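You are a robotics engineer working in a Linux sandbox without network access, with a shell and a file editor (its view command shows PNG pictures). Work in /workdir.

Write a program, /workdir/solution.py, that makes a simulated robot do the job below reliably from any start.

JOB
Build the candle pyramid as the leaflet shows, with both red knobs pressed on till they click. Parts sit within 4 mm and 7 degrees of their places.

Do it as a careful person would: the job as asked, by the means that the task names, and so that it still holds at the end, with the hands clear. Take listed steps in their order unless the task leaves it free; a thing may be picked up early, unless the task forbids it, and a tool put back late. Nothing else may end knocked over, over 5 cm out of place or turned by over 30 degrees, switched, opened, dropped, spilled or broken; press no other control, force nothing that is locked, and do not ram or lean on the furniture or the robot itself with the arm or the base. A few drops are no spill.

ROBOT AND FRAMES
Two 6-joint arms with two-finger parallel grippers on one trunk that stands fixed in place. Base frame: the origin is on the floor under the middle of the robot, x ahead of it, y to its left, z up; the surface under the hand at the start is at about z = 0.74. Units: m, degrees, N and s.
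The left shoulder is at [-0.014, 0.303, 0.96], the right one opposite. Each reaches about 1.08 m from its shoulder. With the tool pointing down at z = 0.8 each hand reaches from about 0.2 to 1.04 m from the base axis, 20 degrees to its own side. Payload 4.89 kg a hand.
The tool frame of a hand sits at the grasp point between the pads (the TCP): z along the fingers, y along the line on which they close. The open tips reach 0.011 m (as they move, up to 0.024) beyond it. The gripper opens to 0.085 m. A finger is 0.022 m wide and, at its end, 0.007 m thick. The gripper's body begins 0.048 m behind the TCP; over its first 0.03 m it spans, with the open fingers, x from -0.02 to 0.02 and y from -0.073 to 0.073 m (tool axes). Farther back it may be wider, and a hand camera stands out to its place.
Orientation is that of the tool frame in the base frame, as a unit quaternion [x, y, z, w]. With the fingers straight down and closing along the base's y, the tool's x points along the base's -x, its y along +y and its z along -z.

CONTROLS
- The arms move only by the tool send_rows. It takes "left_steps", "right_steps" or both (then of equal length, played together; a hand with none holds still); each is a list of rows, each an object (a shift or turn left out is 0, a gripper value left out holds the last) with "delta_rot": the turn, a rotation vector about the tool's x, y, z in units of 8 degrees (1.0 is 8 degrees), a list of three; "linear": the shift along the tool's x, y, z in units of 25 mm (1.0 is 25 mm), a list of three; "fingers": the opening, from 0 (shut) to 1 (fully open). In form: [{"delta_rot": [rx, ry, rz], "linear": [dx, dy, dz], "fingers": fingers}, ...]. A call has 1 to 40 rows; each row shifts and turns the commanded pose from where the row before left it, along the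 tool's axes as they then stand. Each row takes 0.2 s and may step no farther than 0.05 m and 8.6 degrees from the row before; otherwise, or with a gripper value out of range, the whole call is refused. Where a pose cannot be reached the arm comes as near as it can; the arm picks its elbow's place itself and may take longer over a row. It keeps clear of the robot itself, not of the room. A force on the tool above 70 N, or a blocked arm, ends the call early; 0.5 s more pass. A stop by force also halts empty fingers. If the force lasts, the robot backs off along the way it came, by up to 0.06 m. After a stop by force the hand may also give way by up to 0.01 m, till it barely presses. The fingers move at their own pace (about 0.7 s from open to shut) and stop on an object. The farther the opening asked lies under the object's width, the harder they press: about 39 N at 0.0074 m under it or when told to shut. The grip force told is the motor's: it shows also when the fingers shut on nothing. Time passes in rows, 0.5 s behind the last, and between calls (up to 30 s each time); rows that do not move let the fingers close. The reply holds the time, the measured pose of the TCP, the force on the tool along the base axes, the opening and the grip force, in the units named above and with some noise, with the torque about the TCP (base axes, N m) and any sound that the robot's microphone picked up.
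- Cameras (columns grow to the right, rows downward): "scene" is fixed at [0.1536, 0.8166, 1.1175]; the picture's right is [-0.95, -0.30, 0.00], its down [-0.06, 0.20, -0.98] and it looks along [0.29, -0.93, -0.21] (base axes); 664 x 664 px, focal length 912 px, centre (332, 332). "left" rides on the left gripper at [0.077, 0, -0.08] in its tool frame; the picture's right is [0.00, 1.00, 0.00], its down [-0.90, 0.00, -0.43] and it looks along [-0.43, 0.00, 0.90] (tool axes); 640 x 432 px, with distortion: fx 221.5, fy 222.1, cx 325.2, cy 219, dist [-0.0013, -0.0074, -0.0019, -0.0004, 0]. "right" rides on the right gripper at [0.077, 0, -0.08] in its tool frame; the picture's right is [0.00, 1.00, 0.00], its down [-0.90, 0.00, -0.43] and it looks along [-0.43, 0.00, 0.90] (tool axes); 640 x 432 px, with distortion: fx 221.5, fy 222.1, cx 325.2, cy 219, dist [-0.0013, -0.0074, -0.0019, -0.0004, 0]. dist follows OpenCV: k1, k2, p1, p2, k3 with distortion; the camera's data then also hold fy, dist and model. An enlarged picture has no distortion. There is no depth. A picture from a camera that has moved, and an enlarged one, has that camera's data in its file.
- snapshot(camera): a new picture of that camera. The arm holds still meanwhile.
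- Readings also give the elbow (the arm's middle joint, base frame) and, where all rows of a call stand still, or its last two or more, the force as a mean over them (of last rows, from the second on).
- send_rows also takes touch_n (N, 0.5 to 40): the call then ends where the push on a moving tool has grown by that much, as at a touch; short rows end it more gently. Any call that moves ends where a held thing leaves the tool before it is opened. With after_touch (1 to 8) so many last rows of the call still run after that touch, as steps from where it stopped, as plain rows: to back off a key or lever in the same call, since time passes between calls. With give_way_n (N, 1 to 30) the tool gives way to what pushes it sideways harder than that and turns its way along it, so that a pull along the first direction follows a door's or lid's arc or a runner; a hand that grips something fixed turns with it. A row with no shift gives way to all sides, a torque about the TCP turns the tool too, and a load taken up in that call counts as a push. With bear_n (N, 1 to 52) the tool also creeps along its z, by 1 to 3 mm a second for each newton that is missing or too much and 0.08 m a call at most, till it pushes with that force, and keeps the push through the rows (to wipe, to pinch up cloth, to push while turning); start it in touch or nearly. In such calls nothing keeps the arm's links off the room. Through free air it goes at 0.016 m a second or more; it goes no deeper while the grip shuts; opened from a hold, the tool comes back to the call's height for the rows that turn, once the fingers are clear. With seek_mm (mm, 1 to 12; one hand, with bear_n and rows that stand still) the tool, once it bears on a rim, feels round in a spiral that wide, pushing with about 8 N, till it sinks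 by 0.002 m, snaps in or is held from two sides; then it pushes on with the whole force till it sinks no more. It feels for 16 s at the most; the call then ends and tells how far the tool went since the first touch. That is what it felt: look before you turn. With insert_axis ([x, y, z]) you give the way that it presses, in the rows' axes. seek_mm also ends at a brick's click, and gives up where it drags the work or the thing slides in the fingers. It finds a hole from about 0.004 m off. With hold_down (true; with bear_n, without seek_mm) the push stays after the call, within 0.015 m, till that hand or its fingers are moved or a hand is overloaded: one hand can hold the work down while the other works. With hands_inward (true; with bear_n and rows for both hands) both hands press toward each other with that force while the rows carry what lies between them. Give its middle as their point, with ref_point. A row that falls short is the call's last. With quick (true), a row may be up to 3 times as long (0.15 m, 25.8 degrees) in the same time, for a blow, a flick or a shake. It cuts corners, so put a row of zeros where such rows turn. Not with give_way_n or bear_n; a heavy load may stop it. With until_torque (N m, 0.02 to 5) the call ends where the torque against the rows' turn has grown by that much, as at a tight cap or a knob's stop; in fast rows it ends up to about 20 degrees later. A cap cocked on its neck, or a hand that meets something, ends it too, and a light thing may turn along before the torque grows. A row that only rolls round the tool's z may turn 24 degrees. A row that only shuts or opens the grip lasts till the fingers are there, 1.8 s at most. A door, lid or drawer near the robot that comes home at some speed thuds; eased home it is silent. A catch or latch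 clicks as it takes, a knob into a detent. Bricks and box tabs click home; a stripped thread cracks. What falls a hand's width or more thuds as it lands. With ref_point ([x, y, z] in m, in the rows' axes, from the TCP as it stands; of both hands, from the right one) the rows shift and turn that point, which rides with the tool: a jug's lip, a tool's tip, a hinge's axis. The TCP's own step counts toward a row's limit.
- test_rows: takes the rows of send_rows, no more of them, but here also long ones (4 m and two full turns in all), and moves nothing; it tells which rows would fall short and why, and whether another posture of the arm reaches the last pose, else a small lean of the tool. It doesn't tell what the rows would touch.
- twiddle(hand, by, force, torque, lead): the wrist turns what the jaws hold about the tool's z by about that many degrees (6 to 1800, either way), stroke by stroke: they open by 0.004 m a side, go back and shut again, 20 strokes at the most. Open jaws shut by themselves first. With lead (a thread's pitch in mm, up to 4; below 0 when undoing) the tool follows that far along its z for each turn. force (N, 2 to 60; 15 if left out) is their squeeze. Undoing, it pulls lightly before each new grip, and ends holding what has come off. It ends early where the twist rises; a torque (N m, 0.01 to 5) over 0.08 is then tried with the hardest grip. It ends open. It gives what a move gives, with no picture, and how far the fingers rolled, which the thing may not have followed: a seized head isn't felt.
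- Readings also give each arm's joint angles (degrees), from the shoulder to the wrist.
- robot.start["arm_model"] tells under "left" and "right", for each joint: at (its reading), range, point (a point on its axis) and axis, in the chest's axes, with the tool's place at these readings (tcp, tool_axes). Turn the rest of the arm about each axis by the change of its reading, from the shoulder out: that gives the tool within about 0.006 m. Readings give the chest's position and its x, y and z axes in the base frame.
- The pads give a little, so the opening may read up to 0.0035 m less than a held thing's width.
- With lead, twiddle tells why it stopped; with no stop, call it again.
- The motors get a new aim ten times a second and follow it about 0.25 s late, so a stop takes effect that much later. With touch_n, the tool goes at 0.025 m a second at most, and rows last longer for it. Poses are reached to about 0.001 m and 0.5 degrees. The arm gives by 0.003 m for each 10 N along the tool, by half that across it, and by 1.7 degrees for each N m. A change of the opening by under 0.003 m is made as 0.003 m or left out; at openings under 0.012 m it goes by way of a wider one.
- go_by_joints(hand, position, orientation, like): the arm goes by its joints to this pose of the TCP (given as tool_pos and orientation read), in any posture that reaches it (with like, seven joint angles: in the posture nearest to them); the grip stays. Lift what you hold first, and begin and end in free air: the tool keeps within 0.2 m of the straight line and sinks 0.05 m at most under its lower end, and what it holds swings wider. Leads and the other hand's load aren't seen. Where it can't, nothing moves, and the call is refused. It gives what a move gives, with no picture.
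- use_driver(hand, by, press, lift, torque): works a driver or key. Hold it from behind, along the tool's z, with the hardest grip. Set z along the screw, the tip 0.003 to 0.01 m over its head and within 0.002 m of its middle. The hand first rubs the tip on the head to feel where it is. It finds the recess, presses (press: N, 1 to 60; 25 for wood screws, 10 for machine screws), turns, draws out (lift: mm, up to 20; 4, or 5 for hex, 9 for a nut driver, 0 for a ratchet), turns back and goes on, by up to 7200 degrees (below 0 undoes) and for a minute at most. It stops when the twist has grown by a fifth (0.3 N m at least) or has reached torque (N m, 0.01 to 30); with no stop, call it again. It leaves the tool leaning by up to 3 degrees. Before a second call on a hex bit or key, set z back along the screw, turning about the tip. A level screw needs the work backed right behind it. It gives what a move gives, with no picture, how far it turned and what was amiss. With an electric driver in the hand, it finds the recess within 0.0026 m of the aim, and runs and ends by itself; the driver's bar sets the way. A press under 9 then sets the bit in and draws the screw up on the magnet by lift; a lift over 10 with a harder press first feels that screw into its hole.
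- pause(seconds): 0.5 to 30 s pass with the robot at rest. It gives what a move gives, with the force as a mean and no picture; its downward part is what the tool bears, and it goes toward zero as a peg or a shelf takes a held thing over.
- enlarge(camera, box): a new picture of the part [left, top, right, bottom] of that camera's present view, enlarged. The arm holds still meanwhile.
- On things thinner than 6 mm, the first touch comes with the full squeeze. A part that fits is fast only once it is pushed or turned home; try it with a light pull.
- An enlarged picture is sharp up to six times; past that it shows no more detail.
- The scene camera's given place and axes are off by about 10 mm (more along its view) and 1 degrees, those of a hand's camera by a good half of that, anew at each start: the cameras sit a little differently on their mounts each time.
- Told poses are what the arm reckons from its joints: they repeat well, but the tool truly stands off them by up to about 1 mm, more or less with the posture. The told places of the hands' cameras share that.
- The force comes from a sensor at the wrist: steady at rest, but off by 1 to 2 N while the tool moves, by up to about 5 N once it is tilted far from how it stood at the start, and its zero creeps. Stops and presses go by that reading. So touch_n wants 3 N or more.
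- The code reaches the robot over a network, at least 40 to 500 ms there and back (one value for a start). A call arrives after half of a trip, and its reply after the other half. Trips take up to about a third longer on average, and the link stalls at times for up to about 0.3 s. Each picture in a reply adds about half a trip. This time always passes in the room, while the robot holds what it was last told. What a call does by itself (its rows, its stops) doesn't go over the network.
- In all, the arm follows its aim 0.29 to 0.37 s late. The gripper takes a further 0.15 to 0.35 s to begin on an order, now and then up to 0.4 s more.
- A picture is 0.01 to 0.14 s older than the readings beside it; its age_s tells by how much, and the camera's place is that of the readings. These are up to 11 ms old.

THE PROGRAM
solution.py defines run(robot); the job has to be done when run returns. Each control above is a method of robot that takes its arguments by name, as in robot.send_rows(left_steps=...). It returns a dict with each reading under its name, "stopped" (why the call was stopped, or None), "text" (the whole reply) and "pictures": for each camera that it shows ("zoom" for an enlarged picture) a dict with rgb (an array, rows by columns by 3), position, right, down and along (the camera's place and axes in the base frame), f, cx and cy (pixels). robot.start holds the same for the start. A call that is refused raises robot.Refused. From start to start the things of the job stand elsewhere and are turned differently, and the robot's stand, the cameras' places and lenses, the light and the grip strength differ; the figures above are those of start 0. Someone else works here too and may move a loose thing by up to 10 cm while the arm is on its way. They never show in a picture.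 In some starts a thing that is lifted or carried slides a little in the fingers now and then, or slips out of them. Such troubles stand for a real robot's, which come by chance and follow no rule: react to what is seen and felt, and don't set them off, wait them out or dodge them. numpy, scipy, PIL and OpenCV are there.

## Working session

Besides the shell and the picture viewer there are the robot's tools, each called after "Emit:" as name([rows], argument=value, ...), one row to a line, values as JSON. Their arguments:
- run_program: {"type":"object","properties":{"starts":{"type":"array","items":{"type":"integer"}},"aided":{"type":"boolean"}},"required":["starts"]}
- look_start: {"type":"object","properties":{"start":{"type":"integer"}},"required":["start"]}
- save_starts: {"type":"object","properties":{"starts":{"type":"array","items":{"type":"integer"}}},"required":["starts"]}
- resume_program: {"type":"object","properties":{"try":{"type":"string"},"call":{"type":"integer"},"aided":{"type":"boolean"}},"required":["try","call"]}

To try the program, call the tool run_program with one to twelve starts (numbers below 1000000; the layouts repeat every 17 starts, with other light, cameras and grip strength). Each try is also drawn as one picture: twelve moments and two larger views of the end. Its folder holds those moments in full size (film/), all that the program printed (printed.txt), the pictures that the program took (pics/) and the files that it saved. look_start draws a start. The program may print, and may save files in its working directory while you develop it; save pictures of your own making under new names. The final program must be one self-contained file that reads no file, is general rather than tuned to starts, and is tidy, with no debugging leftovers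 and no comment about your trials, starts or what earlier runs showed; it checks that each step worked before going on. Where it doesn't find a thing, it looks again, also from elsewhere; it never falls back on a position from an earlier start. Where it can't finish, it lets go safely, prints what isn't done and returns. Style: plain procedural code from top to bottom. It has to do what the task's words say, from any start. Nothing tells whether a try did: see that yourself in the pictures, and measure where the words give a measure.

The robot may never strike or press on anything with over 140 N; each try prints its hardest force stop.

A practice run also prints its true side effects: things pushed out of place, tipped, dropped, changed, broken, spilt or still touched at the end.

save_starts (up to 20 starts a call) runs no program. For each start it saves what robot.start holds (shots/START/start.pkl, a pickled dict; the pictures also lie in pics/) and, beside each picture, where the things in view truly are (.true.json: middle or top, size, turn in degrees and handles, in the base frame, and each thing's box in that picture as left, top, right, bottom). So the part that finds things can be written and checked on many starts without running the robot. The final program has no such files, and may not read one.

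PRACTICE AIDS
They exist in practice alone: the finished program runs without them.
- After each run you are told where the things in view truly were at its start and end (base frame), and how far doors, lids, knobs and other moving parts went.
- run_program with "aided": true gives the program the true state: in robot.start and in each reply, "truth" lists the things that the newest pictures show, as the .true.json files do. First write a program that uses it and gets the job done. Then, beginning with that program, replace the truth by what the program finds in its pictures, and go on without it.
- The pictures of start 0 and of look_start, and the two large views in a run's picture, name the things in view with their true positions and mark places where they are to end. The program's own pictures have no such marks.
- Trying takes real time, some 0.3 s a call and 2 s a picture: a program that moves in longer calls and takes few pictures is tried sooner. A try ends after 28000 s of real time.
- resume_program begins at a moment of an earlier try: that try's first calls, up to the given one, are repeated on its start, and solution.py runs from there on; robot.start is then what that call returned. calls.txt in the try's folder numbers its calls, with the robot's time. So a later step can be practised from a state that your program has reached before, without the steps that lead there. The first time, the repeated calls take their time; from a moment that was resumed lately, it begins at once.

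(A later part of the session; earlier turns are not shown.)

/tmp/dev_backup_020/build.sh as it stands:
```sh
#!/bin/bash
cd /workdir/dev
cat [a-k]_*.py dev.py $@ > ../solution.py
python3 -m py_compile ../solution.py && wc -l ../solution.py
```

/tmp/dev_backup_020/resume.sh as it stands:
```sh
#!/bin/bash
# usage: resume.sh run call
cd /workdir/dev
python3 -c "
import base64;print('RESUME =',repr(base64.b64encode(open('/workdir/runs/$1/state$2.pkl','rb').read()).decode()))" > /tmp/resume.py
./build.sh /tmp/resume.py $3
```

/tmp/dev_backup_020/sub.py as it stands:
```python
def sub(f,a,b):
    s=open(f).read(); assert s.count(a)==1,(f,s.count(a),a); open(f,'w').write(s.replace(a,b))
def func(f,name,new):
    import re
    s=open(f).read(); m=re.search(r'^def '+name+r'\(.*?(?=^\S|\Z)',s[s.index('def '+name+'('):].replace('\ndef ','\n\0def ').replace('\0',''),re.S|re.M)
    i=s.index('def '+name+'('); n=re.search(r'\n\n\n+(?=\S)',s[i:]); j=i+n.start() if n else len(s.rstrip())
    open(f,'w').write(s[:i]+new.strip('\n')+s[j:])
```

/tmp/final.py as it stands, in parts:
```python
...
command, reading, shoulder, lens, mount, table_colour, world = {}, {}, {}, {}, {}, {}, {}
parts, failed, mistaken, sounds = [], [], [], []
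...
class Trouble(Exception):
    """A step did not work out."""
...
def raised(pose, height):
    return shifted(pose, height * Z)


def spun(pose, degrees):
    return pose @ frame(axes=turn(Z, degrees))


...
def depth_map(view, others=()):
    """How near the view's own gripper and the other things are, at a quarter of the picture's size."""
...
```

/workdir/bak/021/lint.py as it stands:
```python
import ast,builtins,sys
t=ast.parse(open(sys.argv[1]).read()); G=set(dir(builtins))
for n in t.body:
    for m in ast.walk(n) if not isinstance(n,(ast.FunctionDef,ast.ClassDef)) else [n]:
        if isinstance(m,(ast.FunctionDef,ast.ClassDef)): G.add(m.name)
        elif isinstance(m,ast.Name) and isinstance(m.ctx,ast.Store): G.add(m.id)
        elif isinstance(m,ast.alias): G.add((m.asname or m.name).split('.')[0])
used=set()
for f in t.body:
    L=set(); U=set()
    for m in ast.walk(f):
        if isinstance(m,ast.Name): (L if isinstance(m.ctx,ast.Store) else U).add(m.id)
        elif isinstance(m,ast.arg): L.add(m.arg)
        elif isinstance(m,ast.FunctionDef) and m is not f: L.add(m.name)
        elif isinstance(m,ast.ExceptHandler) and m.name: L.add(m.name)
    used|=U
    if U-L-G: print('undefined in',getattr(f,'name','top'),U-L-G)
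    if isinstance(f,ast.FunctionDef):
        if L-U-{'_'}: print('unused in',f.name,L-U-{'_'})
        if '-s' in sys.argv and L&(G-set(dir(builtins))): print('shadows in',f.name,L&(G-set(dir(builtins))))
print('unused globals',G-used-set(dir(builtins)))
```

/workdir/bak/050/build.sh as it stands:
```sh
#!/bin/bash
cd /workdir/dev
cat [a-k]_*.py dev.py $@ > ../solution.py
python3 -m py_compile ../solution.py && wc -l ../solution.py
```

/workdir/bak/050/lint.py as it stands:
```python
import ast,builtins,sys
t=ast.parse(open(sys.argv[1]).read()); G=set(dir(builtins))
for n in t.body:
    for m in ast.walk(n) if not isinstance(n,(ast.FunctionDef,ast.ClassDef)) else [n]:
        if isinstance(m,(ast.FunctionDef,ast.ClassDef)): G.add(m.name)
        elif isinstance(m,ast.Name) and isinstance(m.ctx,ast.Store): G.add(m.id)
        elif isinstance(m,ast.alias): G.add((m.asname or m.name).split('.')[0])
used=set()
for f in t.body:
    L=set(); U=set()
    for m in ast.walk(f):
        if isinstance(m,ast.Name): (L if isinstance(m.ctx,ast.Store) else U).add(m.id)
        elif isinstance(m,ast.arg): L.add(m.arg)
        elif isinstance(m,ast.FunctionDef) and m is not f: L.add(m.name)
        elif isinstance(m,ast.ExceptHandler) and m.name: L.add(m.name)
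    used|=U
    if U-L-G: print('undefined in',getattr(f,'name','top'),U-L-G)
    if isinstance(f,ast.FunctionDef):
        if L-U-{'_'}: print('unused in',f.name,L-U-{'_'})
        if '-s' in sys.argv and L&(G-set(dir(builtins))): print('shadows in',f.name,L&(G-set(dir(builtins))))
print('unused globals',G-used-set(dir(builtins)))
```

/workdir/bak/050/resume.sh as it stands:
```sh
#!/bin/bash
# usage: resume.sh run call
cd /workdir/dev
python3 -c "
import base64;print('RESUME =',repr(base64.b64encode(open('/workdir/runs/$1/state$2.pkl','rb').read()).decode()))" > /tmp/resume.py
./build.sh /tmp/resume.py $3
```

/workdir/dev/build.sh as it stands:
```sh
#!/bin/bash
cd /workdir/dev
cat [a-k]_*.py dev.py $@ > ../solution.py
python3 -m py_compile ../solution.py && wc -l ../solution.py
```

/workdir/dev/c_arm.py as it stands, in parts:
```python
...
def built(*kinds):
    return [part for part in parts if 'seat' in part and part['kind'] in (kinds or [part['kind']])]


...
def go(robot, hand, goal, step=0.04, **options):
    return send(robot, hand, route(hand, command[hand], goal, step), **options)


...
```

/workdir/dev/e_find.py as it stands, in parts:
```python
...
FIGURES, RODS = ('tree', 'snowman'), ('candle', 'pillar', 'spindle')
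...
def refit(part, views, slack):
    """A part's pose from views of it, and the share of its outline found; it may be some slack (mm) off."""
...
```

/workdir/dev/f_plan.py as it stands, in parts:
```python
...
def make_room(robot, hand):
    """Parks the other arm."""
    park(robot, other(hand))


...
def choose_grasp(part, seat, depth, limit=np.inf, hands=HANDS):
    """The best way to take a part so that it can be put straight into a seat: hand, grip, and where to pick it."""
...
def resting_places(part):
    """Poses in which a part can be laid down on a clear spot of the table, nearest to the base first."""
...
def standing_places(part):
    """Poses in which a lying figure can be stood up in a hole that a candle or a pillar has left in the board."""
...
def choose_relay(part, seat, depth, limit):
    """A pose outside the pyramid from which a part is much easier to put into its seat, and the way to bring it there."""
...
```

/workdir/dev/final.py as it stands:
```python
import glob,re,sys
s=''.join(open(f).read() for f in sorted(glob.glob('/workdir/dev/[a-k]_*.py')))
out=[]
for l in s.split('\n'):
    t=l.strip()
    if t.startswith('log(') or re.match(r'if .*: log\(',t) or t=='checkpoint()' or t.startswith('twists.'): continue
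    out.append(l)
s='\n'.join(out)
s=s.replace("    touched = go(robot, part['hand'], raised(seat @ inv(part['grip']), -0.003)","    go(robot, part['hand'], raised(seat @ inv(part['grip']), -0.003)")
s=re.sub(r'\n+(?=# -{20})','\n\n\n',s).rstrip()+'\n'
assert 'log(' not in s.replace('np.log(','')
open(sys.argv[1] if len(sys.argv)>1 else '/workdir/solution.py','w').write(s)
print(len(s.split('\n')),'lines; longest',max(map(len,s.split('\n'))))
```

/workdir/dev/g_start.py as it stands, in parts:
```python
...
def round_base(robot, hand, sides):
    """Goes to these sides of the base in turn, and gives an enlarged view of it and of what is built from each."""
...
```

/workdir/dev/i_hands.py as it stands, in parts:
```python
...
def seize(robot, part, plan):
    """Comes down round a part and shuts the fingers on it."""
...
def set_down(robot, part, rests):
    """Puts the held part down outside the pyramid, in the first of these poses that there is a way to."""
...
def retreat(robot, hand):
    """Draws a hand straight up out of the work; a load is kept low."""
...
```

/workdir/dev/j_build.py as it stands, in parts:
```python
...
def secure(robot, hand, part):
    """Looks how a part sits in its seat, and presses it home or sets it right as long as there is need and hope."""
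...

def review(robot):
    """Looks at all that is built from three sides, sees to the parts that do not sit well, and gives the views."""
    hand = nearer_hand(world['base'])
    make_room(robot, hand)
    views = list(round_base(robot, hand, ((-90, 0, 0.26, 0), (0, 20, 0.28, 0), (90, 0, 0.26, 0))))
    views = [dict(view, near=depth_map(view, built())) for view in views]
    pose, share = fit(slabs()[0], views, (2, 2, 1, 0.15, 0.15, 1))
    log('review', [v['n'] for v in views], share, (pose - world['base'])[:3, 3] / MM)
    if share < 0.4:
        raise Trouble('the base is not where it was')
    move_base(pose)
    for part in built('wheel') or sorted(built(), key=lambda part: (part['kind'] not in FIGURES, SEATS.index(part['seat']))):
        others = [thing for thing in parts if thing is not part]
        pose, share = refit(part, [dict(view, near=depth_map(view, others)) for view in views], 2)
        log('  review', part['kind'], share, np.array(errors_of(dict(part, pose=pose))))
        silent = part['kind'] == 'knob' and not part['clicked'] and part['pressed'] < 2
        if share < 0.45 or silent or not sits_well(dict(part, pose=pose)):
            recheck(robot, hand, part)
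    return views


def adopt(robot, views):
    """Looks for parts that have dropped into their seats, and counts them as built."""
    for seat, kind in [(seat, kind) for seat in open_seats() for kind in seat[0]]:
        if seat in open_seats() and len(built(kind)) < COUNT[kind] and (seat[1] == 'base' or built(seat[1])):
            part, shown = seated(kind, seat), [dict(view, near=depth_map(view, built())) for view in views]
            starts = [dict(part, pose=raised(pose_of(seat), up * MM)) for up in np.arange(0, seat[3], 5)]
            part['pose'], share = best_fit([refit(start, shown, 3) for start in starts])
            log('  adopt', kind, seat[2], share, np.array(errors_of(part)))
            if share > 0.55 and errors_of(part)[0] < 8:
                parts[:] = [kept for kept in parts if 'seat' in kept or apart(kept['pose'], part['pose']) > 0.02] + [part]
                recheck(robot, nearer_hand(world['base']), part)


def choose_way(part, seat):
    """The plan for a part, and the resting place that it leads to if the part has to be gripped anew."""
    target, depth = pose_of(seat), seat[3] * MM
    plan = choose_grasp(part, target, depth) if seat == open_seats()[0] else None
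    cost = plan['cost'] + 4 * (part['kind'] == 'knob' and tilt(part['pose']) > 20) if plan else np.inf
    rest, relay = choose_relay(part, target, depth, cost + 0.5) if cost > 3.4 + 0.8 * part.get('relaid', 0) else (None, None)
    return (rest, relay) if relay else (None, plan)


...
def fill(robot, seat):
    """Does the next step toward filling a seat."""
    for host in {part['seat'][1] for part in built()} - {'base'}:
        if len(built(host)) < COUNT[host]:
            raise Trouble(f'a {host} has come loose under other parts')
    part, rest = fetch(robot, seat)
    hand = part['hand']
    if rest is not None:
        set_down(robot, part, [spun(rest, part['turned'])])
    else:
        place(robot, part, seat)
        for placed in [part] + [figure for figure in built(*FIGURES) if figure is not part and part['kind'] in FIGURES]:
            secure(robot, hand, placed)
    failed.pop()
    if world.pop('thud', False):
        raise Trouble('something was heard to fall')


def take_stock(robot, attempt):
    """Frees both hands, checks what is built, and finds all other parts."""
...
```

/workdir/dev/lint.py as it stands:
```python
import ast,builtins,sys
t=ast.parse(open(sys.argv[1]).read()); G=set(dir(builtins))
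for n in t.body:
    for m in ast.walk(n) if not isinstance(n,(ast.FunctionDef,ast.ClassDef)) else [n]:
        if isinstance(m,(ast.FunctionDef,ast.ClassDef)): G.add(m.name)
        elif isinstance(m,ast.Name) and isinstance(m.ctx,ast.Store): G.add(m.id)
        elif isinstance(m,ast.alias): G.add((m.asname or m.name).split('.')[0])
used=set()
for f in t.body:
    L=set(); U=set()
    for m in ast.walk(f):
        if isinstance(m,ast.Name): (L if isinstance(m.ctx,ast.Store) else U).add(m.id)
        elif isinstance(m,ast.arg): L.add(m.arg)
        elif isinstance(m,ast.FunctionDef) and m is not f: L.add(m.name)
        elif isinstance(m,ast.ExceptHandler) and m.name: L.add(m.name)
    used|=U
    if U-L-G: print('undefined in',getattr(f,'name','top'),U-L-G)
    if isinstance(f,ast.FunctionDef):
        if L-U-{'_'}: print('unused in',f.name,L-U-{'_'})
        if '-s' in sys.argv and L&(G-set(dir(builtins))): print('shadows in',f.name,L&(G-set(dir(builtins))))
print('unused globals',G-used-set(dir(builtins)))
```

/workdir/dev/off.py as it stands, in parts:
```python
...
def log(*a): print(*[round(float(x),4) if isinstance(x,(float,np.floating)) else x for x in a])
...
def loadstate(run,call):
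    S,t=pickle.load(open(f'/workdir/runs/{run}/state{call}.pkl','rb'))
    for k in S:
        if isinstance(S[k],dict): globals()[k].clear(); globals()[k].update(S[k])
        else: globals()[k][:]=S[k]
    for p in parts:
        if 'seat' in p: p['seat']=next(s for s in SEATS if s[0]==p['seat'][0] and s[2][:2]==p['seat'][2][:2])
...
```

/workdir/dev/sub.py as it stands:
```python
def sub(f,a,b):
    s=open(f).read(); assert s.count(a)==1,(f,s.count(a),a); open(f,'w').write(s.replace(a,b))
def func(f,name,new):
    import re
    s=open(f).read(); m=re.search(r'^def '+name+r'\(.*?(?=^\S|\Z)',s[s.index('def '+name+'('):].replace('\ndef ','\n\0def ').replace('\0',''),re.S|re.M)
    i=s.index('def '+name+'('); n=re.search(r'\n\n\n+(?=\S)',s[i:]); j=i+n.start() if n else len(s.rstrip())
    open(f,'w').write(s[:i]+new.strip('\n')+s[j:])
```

```bash
cd /workdir/dev; python3 - <<'E'
from sub import *
sub('j_build.py','''    return (rest, relay) if relay else (None, plan)
''','''    for spot in standing_places(part)[:2]:
        if not (plan or relay):
            rest, relay = choose_relay(part, spot, depth, np.inf)
    return (rest, relay) if relay else (None, plan)
''')
sub('j_build.py','''def review(robot):
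''','''def refit_among(part, views):
    """What refit gives for a built part, where the other parts may hide some of it."""
    others = [thing for thing in parts if thing is not part]
    return refit(part, [dict(view, near=depth_map(view, others)) for view in views], 2)


def review(robot):
''')
sub('j_build.py','''        others = [thing for thing in parts if thing is not part]
        pose, share = refit(part, [dict(view, near=depth_map(view, others)) for view in views], 2)
''','''        pose, share = refit_among(part, views)
''')
sub('j_build.py','''def adopt(robot, views):
''','''def check_figures(robot, hand):
    """Looks from above whether the figures still stand, and reviews all that is built if one does not seem to."""
    views = list(round_base(robot, hand, ((0, 20, 0.28, 0),)))
    log('  figures', [v['n'] for v in views], [round(float(refit_among(figure, views)[1]), 2) for figure in built(*FIGURES)])
    if any(refit_among(figure, views)[1] < 0.45 for figure in built(*FIGURES)):
        review(robot)


def adopt(robot, views):
''')
sub('j_build.py','''            secure(robot, hand, placed)
    failed.pop()
    if world.pop('thud', False):
        raise Trouble('something was heard to fall')
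''','''            secure(robot, hand, placed)
    failed.pop()
    if world.pop('thud', False):
        raise Trouble('something was heard to fall')
    if rest is None and part['kind'] in ('candle', 'pillar'):
        check_figures(robot, hand)
''')
E
cat resume.sh; cat > knock.py <<'E'

_checkpoint, KNOCKED = checkpoint, []
def checkpoint():
    if not KNOCKED:
        KNOCKED.append(1)
        kinds, n = KNOCK[min(KNOCK, key=lambda k: np.linalg.norm(world['base'][:2, 3] - k))]
        robot, saved = ROBOT[0], []
        for kind in kinds:
            f = built(kind)[0]; saved.append((f, dict(f))); f.pop('seat')
            options = [(rest, choose_grasp(f, rest, 0, 7)) for rest in resting_places(f)[n::5]]
            options = [o for o in options if o[1]]
            if not options:
                rest = standing_places(dict(f, floor=0))[-1]; plan = choose_grasp(f, rest, 0)
                make_room(robot, plan['hand']); seize(robot, f, plan); go(robot, plan['hand'], raised(plan['pick'], plan['rise']), step=0.008)
                set_down(robot, f, [spun(rest, f['turned'])])
                options = [(rest, choose_grasp(f, rest, 0, 7)) for rest in resting_places(f)[n::5]]
                options = [o for o in options if o[1]]
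            rest, plan = options[-1]
            make_room(robot, plan['hand']); seize(robot, f, plan); go(robot, plan['hand'], raised(plan['pick'], plan['rise']), step=0.008)
            set_down(robot, f, [spun(rest, f['turned'])]); retreat(robot, plan['hand'])
            log('KNOCKED', kind, f['pose'][:3, 3])
        for f, was in saved: f.clear(); f.update(was)
    _checkpoint()
ROBOT, _ts = [], take_stock
def take_stock(robot, attempt):
    ROBOT[:] = [robot]; return _ts(robot, attempt)
E
python3 - <<'E'
from off import *
for run in '066_start517 066_start514 065_start417 066_start521'.split():
    out=[]
    for c in sorted(int(f.split('state')[-1][:-4]) for f in glob.glob(f'/workdir/runs/{run}/state*.pkl')):
        loadstate(run,c); out.append((c,len(built())))
    print(run,out)
E
```

```text
#!/bin/bash
# usage: resume.sh run:call [run:call ...] [extra.py]
cd /workdir/dev
python3 - "$@" > /tmp/resume.py <<'P'
import base64,sys
print('RESUME =',[base64.b64encode(open('/workdir/runs/%s/state%s.pkl'%tuple(a.split(':')),'rb').read()).decode() for a in sys.argv[1:] if ':' in a])
for a in sys.argv[1:]:
    if ':' not in a: print(open(a).read())
P
./build.sh /tmp/resume.py
066_start517 [(76, 0), (117, 1), (143, 1), (199, 2), (260, 3), (313, 4), (368, 5), (424, 6), (478, 7), (527, 8), (581, 9), (629, 10), (689, 11), (737, 11), (794, 12), (853, 13)]
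066_start514 [(70, 0), (110, 1), (135, 1), (190, 2), (251, 3), (304, 4), (359, 5), (411, 6), (466, 7), (517, 8), (566, 9), (670, 10), (724, 11), (779, 12), (836, 13)]
065_start417 [(76, 0), (112, 1), (172, 2), (198, 2), (302, 1), (327, 1), (352, 1), (400, 2), (454, 3), (508, 4), (561, 5), (613, 6), (668, 7), (720, 8), (769, 9), (814, 10), (872, 11), (933, 12), (987, 13)]
066_start521 [(76, 0), (117, 1), (173, 2), (226, 3), (283, 4), (337, 5), (390, 6), (443, 7), (495, 8), (546, 9), (595, 10), (652, 11), (710, 12), (774, 13)]
```

```bash
cd /workdir/dev; (cat knock.py; echo "KNOCK = {(0.51, -0.36): (('tree',), 2), (0.68, 0.02): (('snowman', 'tree'), 1), (0.74, 0.06): (('snowman',), 3)}"; echo "STOP = 10") > /tmp/k.py; ./resume.sh 066_start514:517 065_start417:720 066_start521:495 /tmp/k.py
```

```text
2261 ../solution.py
```

Emit:
resume_program(try="066_start514", call=517)

```text
start 514: the program ran to its end; ended at 1292 s after 257 calls; force stops 0; side effects: none; picture: runs/068_start514/film.png
truly, at the start (base frame, m): pyramid base middle [0.51, -0.359, 0.751], turned -73.0 degrees; thin candle middle [0.441, -0.095, 0.778], turned -94.0 degrees; thin candle middle [0.436, -0.165, 0.778], turned -94.0 degrees; thin candle middle [0.497, -0.099, 0.778], turned -94.0 degrees; thin candle middle [0.492, -0.168, 0.778], turned -94.0 degrees; turned pillar middle [0.555, -0.077, 0.814], turned -94.0 degrees; turned pillar middle [0.548, -0.197, 0.814], turned -94.0 degrees; wooden tree middle [0.52, -0.001, 0.751], turned -45.0 degrees; wooden snowman middle [0.299, -0.033, 0.751], turned -106.0 degrees; thin spindle middle [0.551, -0.137, 0.817], turned -94.0 degrees; white turntable middle [0.435, -0.585, 0.767], turned -90.0 degrees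; green beam middle [0.352, -0.625, 0.764], turned -90.0 degrees; vane wheel middle [0.533, -0.766, 0.778], turned -15.0 degrees; round knob middle [0.4, -0.69, 0.768], turned 90.0 degrees; round knob middle [0.366, -0.773, 0.768], turned -167.0 degrees; small peg board middle [0.467, -0.132, 0.749], turned -94.0 degrees
truly, at the end (base frame, m): pyramid base middle [0.51, -0.359, 0.751], turned -72.0 degrees; thin candle middle [0.543, -0.294, 0.781], turned -110.0 degrees; thin candle middle [0.574, -0.392, 0.781], turned -133.0 degrees; thin candle middle [0.477, -0.423, 0.781], turned -124.0 degrees; thin candle middle [0.446, -0.326, 0.78], turned -132.0 degrees; turned pillar middle [0.532, -0.425, 0.816], turned -124.0 degrees; turned pillar middle [0.489, -0.292, 0.816], turned -118.0 degrees; wooden tree middle [0.479, -0.369, 0.791], turned 26.0 degrees; wooden snowman middle [0.542, -0.349, 0.791], turned 128.0 degrees; thin spindle middle [0.51, -0.359, 0.841], turned -121.0 degrees; white turntable middle [0.51, -0.359, 0.771], turned -73.0 degrees; green beam middle [0.352, -0.625, 0.764], turned -90.0 degrees; vane wheel middle [0.533, -0.766, 0.778], turned -15.0 degrees; round knob middle [0.4, -0.69, 0.768], turned 90.0 degrees; round knob middle [0.366, -0.773, 0.768], turned -167.0 degrees; small peg board middle [0.467, -0.132, 0.749], turned -94.0 degrees
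Setback: no tree or snowman was found.
```

```bash
cd /workdir; cut -c1-200 runs/068_start514/log.txt | head -150
```

```text
[823|523]   shut 25.9 [0.1 0.1 0.1] [-0.13  0.41  0.07]
[826|524]    carry [[0.49, -0.36, 0.86], [0.49, -0.36, 0.86], [0.46, -0.29, 0.86], [0.33, -0.35, 0.86], [0.33, -0.35, 0.79]]
[832|527]    grip 88 0.96 0.84
[832|527]   grip 88 share 0.96 shift [-0.02 -0.11 -0.64] foot [-0.11  0.62  0.16] turn [0.01 0.08 0.  ]
[838|531]   lower [-0.07 -0.15  0.54] [0.7 1.  0.9] True []
[851|535] KNOCKED tree [ 0.33 -0.31  0.76]
[851|535] pillar (-70, 0, -10) right ('slant', 0, 'wide', 18, 'firm', np.float64(11.0), 'cost', np.float64(0.21)) 
[859|541]   inspect pillar [89, 90] share 0.81 moved [ 0.64 -0.28 -1.26] at [ 0.55 -0.2   0.75] tilt 0.1
[859|541] pillar (-70, 0, -10) right ('slant', 0, 'wide', 18, 'firm', np.float64(11.0), 'cost', np.float64(0.03)) 
[876|549]   shut 18.0 [0.3 0.6 1. ] [ 0.01 -0.17 -0.59]
[881|552]    carry [[0.49, -0.29, 0.89], [0.49, -0.29, 0.91], [0.51, -0.2, 0.91], [0.55, -0.26, 0.91], [0.55, -0.26, 0.89]]
[885|555]    carry [[0.55, -0.26, 0.89], [0.55, -0.26, 0.93], [0.43, -0.28, 0.93], [0.48, -0.33, 0.93], [0.48, -0.33, 0.93]]
[890|558]   base [91, 92] share 0.86 moved [-0.07  0.08 -0.38] -0.06 0.08
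[892|561]    grip 93 0.77 0.77
[892|561]   grip 93 share 0.77 shift [ 0.06 -0.06 -0.01] foot [ 0.13  0.06 -0.01] turn [ 0.09 -0.04 -0.  ]
[915|575]   twist [0.25 0.2  0.06] 12:0 11:0 9:0 7:0 7:0 5:0 4:0 3:0 2:0 0:0 0:3 0:6 [np.int64(12), np.int64(-12)]
[926|584]   inspect pillar [94, 95] share 0.72 moved [-0.04  0.05  0.28] at [ 0.49 -0.29  0.75] tilt 0.1
[926|584]   seated pillar True 0.1 0.28 0.1 False
[931|587]   figures [96] [0.07, 0.85]
[944|596] review [97, 98, 99] 0.92 [ 0.1   0.15 -0.01]
[944|596]   review snowman 0.69 [0.64 0.11 0.29]
[944|596]   review tree 0.1 [4.74 0.08 0.67]
[952|602]   inspect tree [100, 101] share 0.02 moved [-2.86 -0.57 -0.21] at [ 0.48 -0.37  0.76] tilt 0.67
[958|608]    near 0.23 [(0.19, 95), (0.18, 100), (0.1, 47), (0.07, 109), (0.07, 88)]
[958|608]   again tree [102, 103] share 0.19 moved [-34.76 -45.44  -6.95] tilt 95.01
[958|608]   seated tree False 0.05 -0.0 0.1 False
[958|608]    holes 0.7 [-2]
[958|608]   review turntable 0.77 [0.59 0.41 1.39]
[958|608]   review candle 0.7 [ 0.46 -0.05  0.22]
[958|608]   review candle 0.84 [ 0.53 -2.4   0.78]
[958|608]   review candle 0.73 [ 0.64 -1.33  0.28]
[958|608]   review candle 0.83 [ 0.45 -0.95  0.28]
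[958|608]   review pillar 0.74 [ 0.41 -0.5   0.28]
[958|608]   review pillar 0.8 [0.21 0.12 0.17]
[958|608] TROUBLE no tree or snowman was found
[987|620] overview right [104, 105, 106]
[1005|634] overview left [107, 108, 109, 110]
[1005|634]   find base 0.53 0.57 [ 0.51 -0.36  0.76] -72.28
[1025|645] review [111, 112, 113] 0.94 [-0.17 -0.12 -0.01]
[1025|645]   review snowman 0.69 [0.5  0.13 0.15]
[1025|645]    holes 0.7 [-2]
[1025|645]   review turntable 0.78 [0.51 0.35 0.2 ]
[1025|645]   review candle 0.72 [ 0.35 -0.79  1.2 ]
[1025|645]   review candle 0.82 [ 0.97 -0.58  0.52]
[1025|645]   review candle 0.74 [ 0.33 -0.14  1.33]
[1025|645]   review candle 0.75 [ 0.39 -0.93  0.09]
[1025|645]   review pillar 0.78 [ 0.15 -0.28  0.25]
[1025|645]   review pillar 0.82 [0.22 0.23 0.12]
[1025|645]   adopt tree (0, -33, 12) 0.13 [9.68 4.79 0.75]
[1025|645]   adopt spindle (0, 0, 19) 0.24 [12.34 16.49  0.86]
[1025|645]   adopt beam (0, 0, 100) 0.14 [3.08 9.95 3.61]
[1025|645]   adopt knob (70, 0, 112) 0.14 [7.34 4.91 0.25]
[1025|645]   adopt knob (-70, 0, 112) 0.15 [6.65 0.09 0.16]
[1025|645] small board 0.65 0.91
[1025|645] large board 0.52 0.79
[1025|645]   found turntable [(0.49, [0.5, -0.353, 0.779], 13), (0.31, [0.44, -0.378, 0.779], 13)]
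[1025|645]   last turntable 1
[1025|645]   found beam [(0.85, [0.352, -0.623, 0.764], 0), (0.64, [0.352, -0.596, 0.764], 0), (0.63, [0.352, -0.646, 0.764], 0)]
[1025|645]   last beam 0.83
[1025|645]   found candle [(0.56, [0.367, -0.781, 0.765], 90), (0.53, [0.4, -0.683, 0.782], 0)]
[1025|645]   last candle 1
[1025|645]   found knob [(0.86, [0.4, -0.688, 0.768], 0), (0.84, [0.367, -0.771, 0.768], 0), (0.49, [0.365, -0.796, 0.75], 0), (0.32, [0.36, -0.816, 0.75], 0)]
[1025|645]   last knob 0.58
[1025|645]   found wheel [(0.73, [0.532, -0.758, 0.778], 0), (0.56, [0.53, -0.738, 0.778], 0), (0.53, [0.542, -0.791, 0.76], 0)]
[1025|645]   last wheel 0.79
[1025|645]   found spindle [(0.65, [0.552, -0.138, 0.817], 0), (0.31, [0.575, -0.276, 0.744], 90), (0.28, [0.605, -0.381, 0.744], 90)]
[1025|645]   last spindle 0.97
[1025|645]   found pillar [(0.38, [0.577, -0.286, 0.767], 90), (0.36, [0.607, -0.376, 0.749], 90)]
[1025|645]   last pillar 1
[1025|645]   found tree [(0.64, [0.322, -0.343, 0.752], 99), (0.34, [0.352, -0.533, 0.777], 60), (0.31, [0.682, 0.002, 0.752], 99)]
[1025|645]   last tree 0.67
[1025|645]   found snowman [(0.35, [0.495, -0.333, 0.776], 60), (0.35, [0.52, -0.383, 0.776], 60)]
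[1025|645]   last snowman 1
[1025|645] tree (0, -33, 12) right ('slant', 38, 'wide', 26, 'firm', np.float64(5.7), 'cost', np.float64(2.7)) relay
[1061|651]   inspect tree [114, 115] share 0.8 moved [-3.69  2.98 -1.12] at [ 0.32 -0.31  0.76] tilt 99.1
[1061|651] tree (0, -33, 12) right ('slant', 38, 'wide', 26, 'firm', np.float64(5.2), 'cost', np.float64(2.72)) relay
[1102|659]   shut 25.2 [0.4 0.7 0. ] [-0.17  0.35 -0.23]
[1104|660]    carry [[0.32, -0.35, 0.8], [0.32, -0.35, 0.82], [0.29, -0.29, 0.82], [0.44, -0.08, 0.82], [0.44, -0.08, 0.82]]
[1110|663]    grip 116 0.85 0.86
[1110|663]   grip 116 share 0.85 shift [-0.19 -0.02 -0.67] foot [-0.2   0.2  -0.67] turn [-0.32  0.15 -0.  ]
[1118|668]   lower [-0.29  0.26 -0.04] [-0.8  0.6  2.8] True []
[1123|671] tree (0, -33, 12) right ('slant', 15, 'wide', 26, 'firm', np.float64(8.7), 'cost', np.float64(0.67)) 
[1136|678]   inspect tree [117, 118] share 0.66 moved [-0.36  1.07  0.21] at [ 0.44 -0.09  0.75] tilt 0.16
[1136|678] tree (0, -33, 12) right ('slant', 0, 'wide', 26, 'firm', np.float64(10.0), 'cost', np.float64(0.6)) 
[1150|684]   shut 25.2 [0.6 0.6 0.8] [-0.18 -0.26  0.43]
[1152|685]    carry [[0.44, -0.09, 0.84], [0.44, -0.09, 0.84], [0.33, -0.37, 0.84], [0.48, -0.37, 0.84], [0.48, -0.37, 0.82]]
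[1157|687]    carry [[0.48, -0.37, 0.82], [0.48, -0.37, 0.88], [0.49, -0.41, 0.88], [0.49, -0.41, 0.86]]
[1163|693]    holes 0.71 [2]
[1163|693]   inspect turntable [119, 120] share 0.74 moved [ 0.45  0.3  -0.02] at [ 0.51 -0.36  0.75] tilt 0.42
[1166|696]    grip 121 0.91 0.92
[1166|696]   grip 121 share 0.91 shift [0.2  0.09 0.06] foot [-0.16 -0.11  0.06] turn [-0.11  0.04  0.  ]
[1189|711]   dip [0.35 0.08 0.38] 9.8:-0.5: 7.5:-0.3: 7.6:0.1: 6.2:-0.3: 6.1:-0.2: 5.4:-0.5: 5.3:-0.3: 4.2:-0.3: 2.9:-0.4: 1.6:-0.4: 0.4:0.1:
[1199|720]   inspect tree [122, 123] share 0.7 moved [-0.5   0.36  0.01] at [ 0.48 -0.37  0.76] tilt 0.28
[1199|720]   seated tree True 0.53 0.01 0.28 False
[1208|726]   inspect snowman [124, 125] share 0.58 moved [ 0.37 -0.93 -0.34] at [ 0.54 -0.35  0.76] tilt 0.1
[1208|726]   seated snowman True 1.02 -0.34 0.1 False
[1221|735] review [126, 127, 128] 0.91 [ 0.16 -0.18  0.07]
[1221|735]   review snowman 0.64 [ 0.76 -0.05  0.36]
[1221|735]   review tree 0.63 [ 0.78 -0.41  0.3 ]
[1221|735]   review turntable 0.79 [0.82 0.32 0.69]
[1221|735]   review candle 0.77 [ 0.62 -0.57  0.99]
[1221|735]   review candle 0.84 [ 0.77 -0.65  0.52]
[1221|735]   review candle 0.77 [ 0.35 -0.23  1.14]
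[1221|735]   review candle 0.83 [ 0.47 -0.26  0.13]
[1221|735]   review pillar 0.74 [ 0.37 -0.45  0.21]
[1221|735]   review pillar 0.79 [0.48 0.09 0.13]
[1221|735] spindle (0, 0, 19) right ('slant', 0, 'wide', 8, 'firm', np.float64(11.0), 'cost', np.float64(0.01)) 
[1244|742]   inspect spindle [129, 130] share 0.96 moved [0.31 0.14 1.61] at [ 0.55 -0.14  0.75] tilt 0.09
[1244|742] spindle (0, 0, 19) right ('slant', 0, 'wide', 8, 'firm', np.float64(11.0), 'cost', np.float64(0.0)) 
[1259|750]   shut 7.6 [0.6 0.3 1. ] [-0.42  1.1   0.4 ]
[1261|751]    carry [[0.55, -0.14, 0.92], [0.55, -0.14, 0.96], [0.62, -0.19, 0.96], [0.51, -0.36, 0.96], [0.51, -0.36, 0.94]]
[1272|759]   inspect turntable [131, 132] share 0.67 moved [ 0.07  0.1  -0.09] at [ 0.51 -0.36  0.75] tilt 0.28
[1272|759]    carry [[0.46, -0.4, 0.94], [0.46, -0.4, 0.96], [0.51, -0.36, 0.96], [0.51, -0.36, 0.94]]
[1275|762]    grip 133 0.87 0.87
[1275|762]   grip 133 share 0.87 shift [ 0.09 -0.11  1.64] foot [-0.17 -0.93  1.64] turn [ 0.06 -0.44  0.  ]
[1283|766]   lower [0.9  0.49 1.6 ] [0.4 0.7 1.6] True []
[1292|774]   inspect spindle [134, 135] share 0.85 moved [0.45 0.08 0.11] at [ 0.51 -0.36  0.77] tilt 0.3
[1292|774]   seated spindle True 0.39 0.11 0.3 False
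[1292|774] STOPPED
[1292|774] real 1087.59
```

Emit:
resume_program(try="065_start417", call=720)

```text
start 417: the program ran to its end; ended at 1703 s after 345 calls; force stops 0; side effects: none; picture: runs/069_start417/film.png
truly, at the start (base frame, m): pyramid base middle [0.682, 0.018, 0.751], turned -40.0 degrees; thin candle middle [0.463, 0.185, 0.778], turned -44.0 degrees; thin candle middle [0.513, 0.136, 0.778], turned -44.0 degrees; thin candle middle [0.502, 0.225, 0.778], turned -44.0 degrees; thin candle middle [0.552, 0.177, 0.778], turned -44.0 degrees; turned pillar middle [0.524, 0.284, 0.814], turned -44.0 degrees; turned pillar middle [0.61, 0.2, 0.814], turned -44.0 degrees; wooden tree middle [0.565, 0.061, 0.751], turned -2.0 degrees; wooden snowman middle [0.474, 0.095, 0.777], turned -44.0 degrees; thin spindle middle [0.567, 0.242, 0.817], turned -44.0 degrees; white turntable middle [0.811, -0.156, 0.767], turned -48.0 degrees; green beam middle [0.776, -0.241, 0.764], turned -48.0 degrees; vane wheel middle [1.004, -0.221, 0.778], turned 148.0 degrees; round knob middle [0.845, -0.242, 0.768], turned -47.0 degrees; round knob middle [0.895, -0.302, 0.768], turned 132.0 degrees; green t-shirt middle [0.65, 0.381, 0.775], its own corners (two of the hem, then the upper outer ends) [[0.596, 0.297, 0.742], [0.669, 0.35, 0.741], [0.75, 0.382, 0.741], [0.556, 0.426, 0.741]], the middle of its top edge [0.691, 0.477, 0.748], 22% lying open
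truly, at the end (base frame, m): pyramid base middle [0.68, 0.016, 0.751], turned -40.0 degrees; thin candle middle [0.674, 0.088, 0.781], turned -66.0 degrees; thin candle middle [0.752, 0.023, 0.781], turned -42.0 degrees; thin candle middle [0.608, 0.009, 0.781], turned -57.0 degrees; thin candle middle [0.687, -0.055, 0.781], turned -41.0 degrees; turned pillar middle [0.734, -0.029, 0.816], turned -57.0 degrees; turned pillar middle [0.626, 0.061, 0.816], turned -66.0 degrees; wooden tree middle [0.66, -0.009, 0.791], turned 134.0 degrees; wooden snowman middle [0.701, 0.042, 0.791], turned 134.0 degrees; thin spindle middle [0.681, 0.017, 0.841], turned -67.0 degrees; white turntable middle [0.681, 0.017, 0.771], turned -38.0 degrees; green beam middle [0.776, -0.241, 0.764], turned -48.0 degrees; vane wheel middle [1.004, -0.221, 0.778], turned 148.0 degrees; round knob middle [0.845, -0.242, 0.768], turned -47.0 degrees; round knob middle [0.895, -0.302, 0.768], turned 132.0 degrees; small peg board middle [0.508, 0.181, 0.749], turned -44.0 degrees
Setback: no tree or snowman was found.
```

```bash
cd /workdir; grep -E "KNOCKED|slant|figures|TROUBLE|seated|lower|dip|real" runs/069_start417/log.txt | cut -c1-170; cd dev; python3 final.py; python3 lint.py ../solution.py; diff ../bak/067/solution.py ../solution.py; mkdir -p ../bak/070; cp ../solution.py [a-k]_*.py ../bak/070/; ls ../runs | sed 's/.*start//' | sort -n | uniq | tr '\n' ' '
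```

```text
[1107|737]   lower [ 0.34  0.21 -0.9 ] [ 4.1 -2.8  8.8] False []
[1121|742] KNOCKED snowman [ 0.66 -0.11  0.75]
[1168|756]   lower [ 0.52  0.28 -0.05] [ 2.9 -1.8  3.1] True []
[1180|760] KNOCKED tree [ 0.52 -0.05  0.76]
[1180|760] pillar (-70, 0, -10) right ('slant', 0, 'wide', 18, 'firm', np.float64(11.0), 'cost', np.float64(0.15)) 
[1187|766] pillar (-70, 0, -10) right ('slant', 0, 'wide', 18, 'firm', np.float64(11.0), 'cost', np.float64(0.01)) 
[1254|812]   seated pillar True 0.38 0.68 0.1 False
[1259|815]   figures [135] [0.04, 0.09]
[1288|838]   seated snowman False 2.65 0.38 0.4 False
[1306|850]   seated tree False 0.0 0.0 0.0 False
[1306|850] TROUBLE no tree or snowman was found
[1377|887] snowman (0, 33, 12) left ('slant', 52, 'wide', 25, 'firm', np.float64(5.8), 'cost', np.float64(2.47)) relay
[1412|893] snowman (0, 33, 12) left ('slant', 45, 'wide', 25, 'firm', np.float64(5.1), 'cost', np.float64(2.68)) relay
[1469|910]   lower [-0.05 -0.32 -0.56] [1.1 1.2 3. ] True []
[1473|912] snowman (0, 33, 12) left ('slant', 0, 'wide', 25, 'firm', np.float64(10.0), 'cost', np.float64(0.56)) 
[1484|919] snowman (0, 33, 12) left ('slant', 0, 'wide', 25, 'firm', np.float64(10.0), 'cost', np.float64(0.44)) 
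[1538|953]   dip [ 0.22 -0.14 -0.1 ] 9.7:0.0: 7.8:0.2: 7.7:-0.2: 7.0:-0.4: 6.9:-0.2: 6.1:0.0: 5.3:0.0: 5.1:0.0: 4.0:-0.5: 3.1:-0.1: 1.9:-0.1: 0.9:-0.5: -0.1:2.2:
[1546|961]   seated snowman True 0.44 0.57 0.2 False
[1546|961] tree (0, -33, 12) left ('slant', 45, 'wide', 26, 'firm', np.float64(5.3), 'cost', np.float64(2.83)) 
[1556|968] tree (0, -33, 12) left ('slant', 45, 'wide', 26, 'firm', np.float64(4.7), 'cost', np.float64(3.05)) 
[1608|1003]   dip [0.49 0.5  0.42] 9.8:-0.4: 8.6:0.1: 8.4:-0.7: 7.1:-0.1: 6.3:0.1: 6.0:0.2: 4.9:-0.3: 4.3:0.5: 3.0:0.5: 2.5:-0.3: 0.9:0.2: 0.6:0.0: 0.4:3.2:
[1617|1012]   seated tree True 0.75 0.41 0.31 False
[1622|1018]   seated snowman True 0.93 -0.53 0.23 False
[1633|1027] spindle (0, 0, 19) left ('slant', 0, 'wide', 8, 'firm', np.float64(11.0), 'cost', np.float64(0.01)) 
[1657|1034] spindle (0, 0, 19) left ('slant', 0, 'wide', 8, 'firm', np.float64(11.0), 'cost', np.float64(0.0)) 
[1694|1057]   lower [ 1.14 -0.39  1.02] [0.  0.2 1.2] True []
[1702|1065]   seated spindle True 0.23 0.85 0.2 False
[1702|1065] real 1591.76
2141 lines; longest 132
unused globals {'run'}
1286a1287,1295
> def standing_places(part):
>     """Poses in which a lying figure can be stood up in a hole that a candle or a pillar has left in the board."""
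>     holes = [carry(rod['came_from'], SUNK[rod['kind']] * MM * Z) for rod in built('candle', 'pillar')
>              if part['kind'] in FIGURES and not part['floor'] and 'came_from' in rod and tilt(rod['came_from']) < 8]
>     places = [frame([*hole[:2], BOARD - SUNK[part['kind']] * MM]) for hole in holes]
>     return [place for place in places
>             if apart(place, world['base']) > 0.1 and all(apart(place, thing['pose']) > 0.03 for thing in parts)]
> 
> 
1288c1297
<     """A pose on the table from which a part is much easier to put into its seat, and the way to lay it there."""
---
>     """A pose outside the pyramid from which a part is much easier to put into its seat, and the way to bring it there."""
1290c1299
<     for rest in resting_places(part) if choose_grasp(part, part['pose'], 0) else ():
---
>     for rest in standing_places(part) + resting_places(part) if choose_grasp(part, part['pose'], 0) else ():
1969a1979,1984
> def refit_among(part, views):
>     """What refit gives for a built part, where the other parts may hide some of it."""
>     others = [thing for thing in parts if thing is not part]
>     return refit(part, [dict(view, near=depth_map(view, others)) for view in views], 2)
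> 
> 
1981,1982c1996
<         others = [thing for thing in parts if thing is not part]
<         pose, share = refit(part, [dict(view, near=depth_map(view, others)) for view in views], 2)
---
>         pose, share = refit_among(part, views)
1988a2003,2009
> def check_figures(robot, hand):
>     """Looks from above whether the figures still stand, and reviews all that is built if one does not seem to."""
>     views = list(round_base(robot, hand, ((0, 20, 0.28, 0),)))
>     if any(refit_among(figure, views)[1] < 0.45 for figure in built(*FIGURES)):
>         review(robot)
> 
> 
2006a2028,2030
>     for spot in standing_places(part)[:2]:
>         if not (plan or relay):
>             rest, relay = choose_relay(part, spot, depth, np.inf)
2070a2095,2096
>     if rest is None and part['kind'] in ('candle', 'pillar'):
>         check_figures(robot, hand)
0 1 2 3 4 5 7 9 10 13 18 102 103 104 105 106 107 108 109 110 111 112 113 114 115 116 117 118 206 210 212 215 216 218 306 307 308 309 311 312 313 315 317 319 321 322 324 325 334 336 338 339 341 342 408 411 412 413 414 415 416 417 418 420 422 423 511 512 514 517 521 523 525 526 1001 1002 1003 1004 1005 1006 1007 1008 1009 1010 1011 1012 
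```

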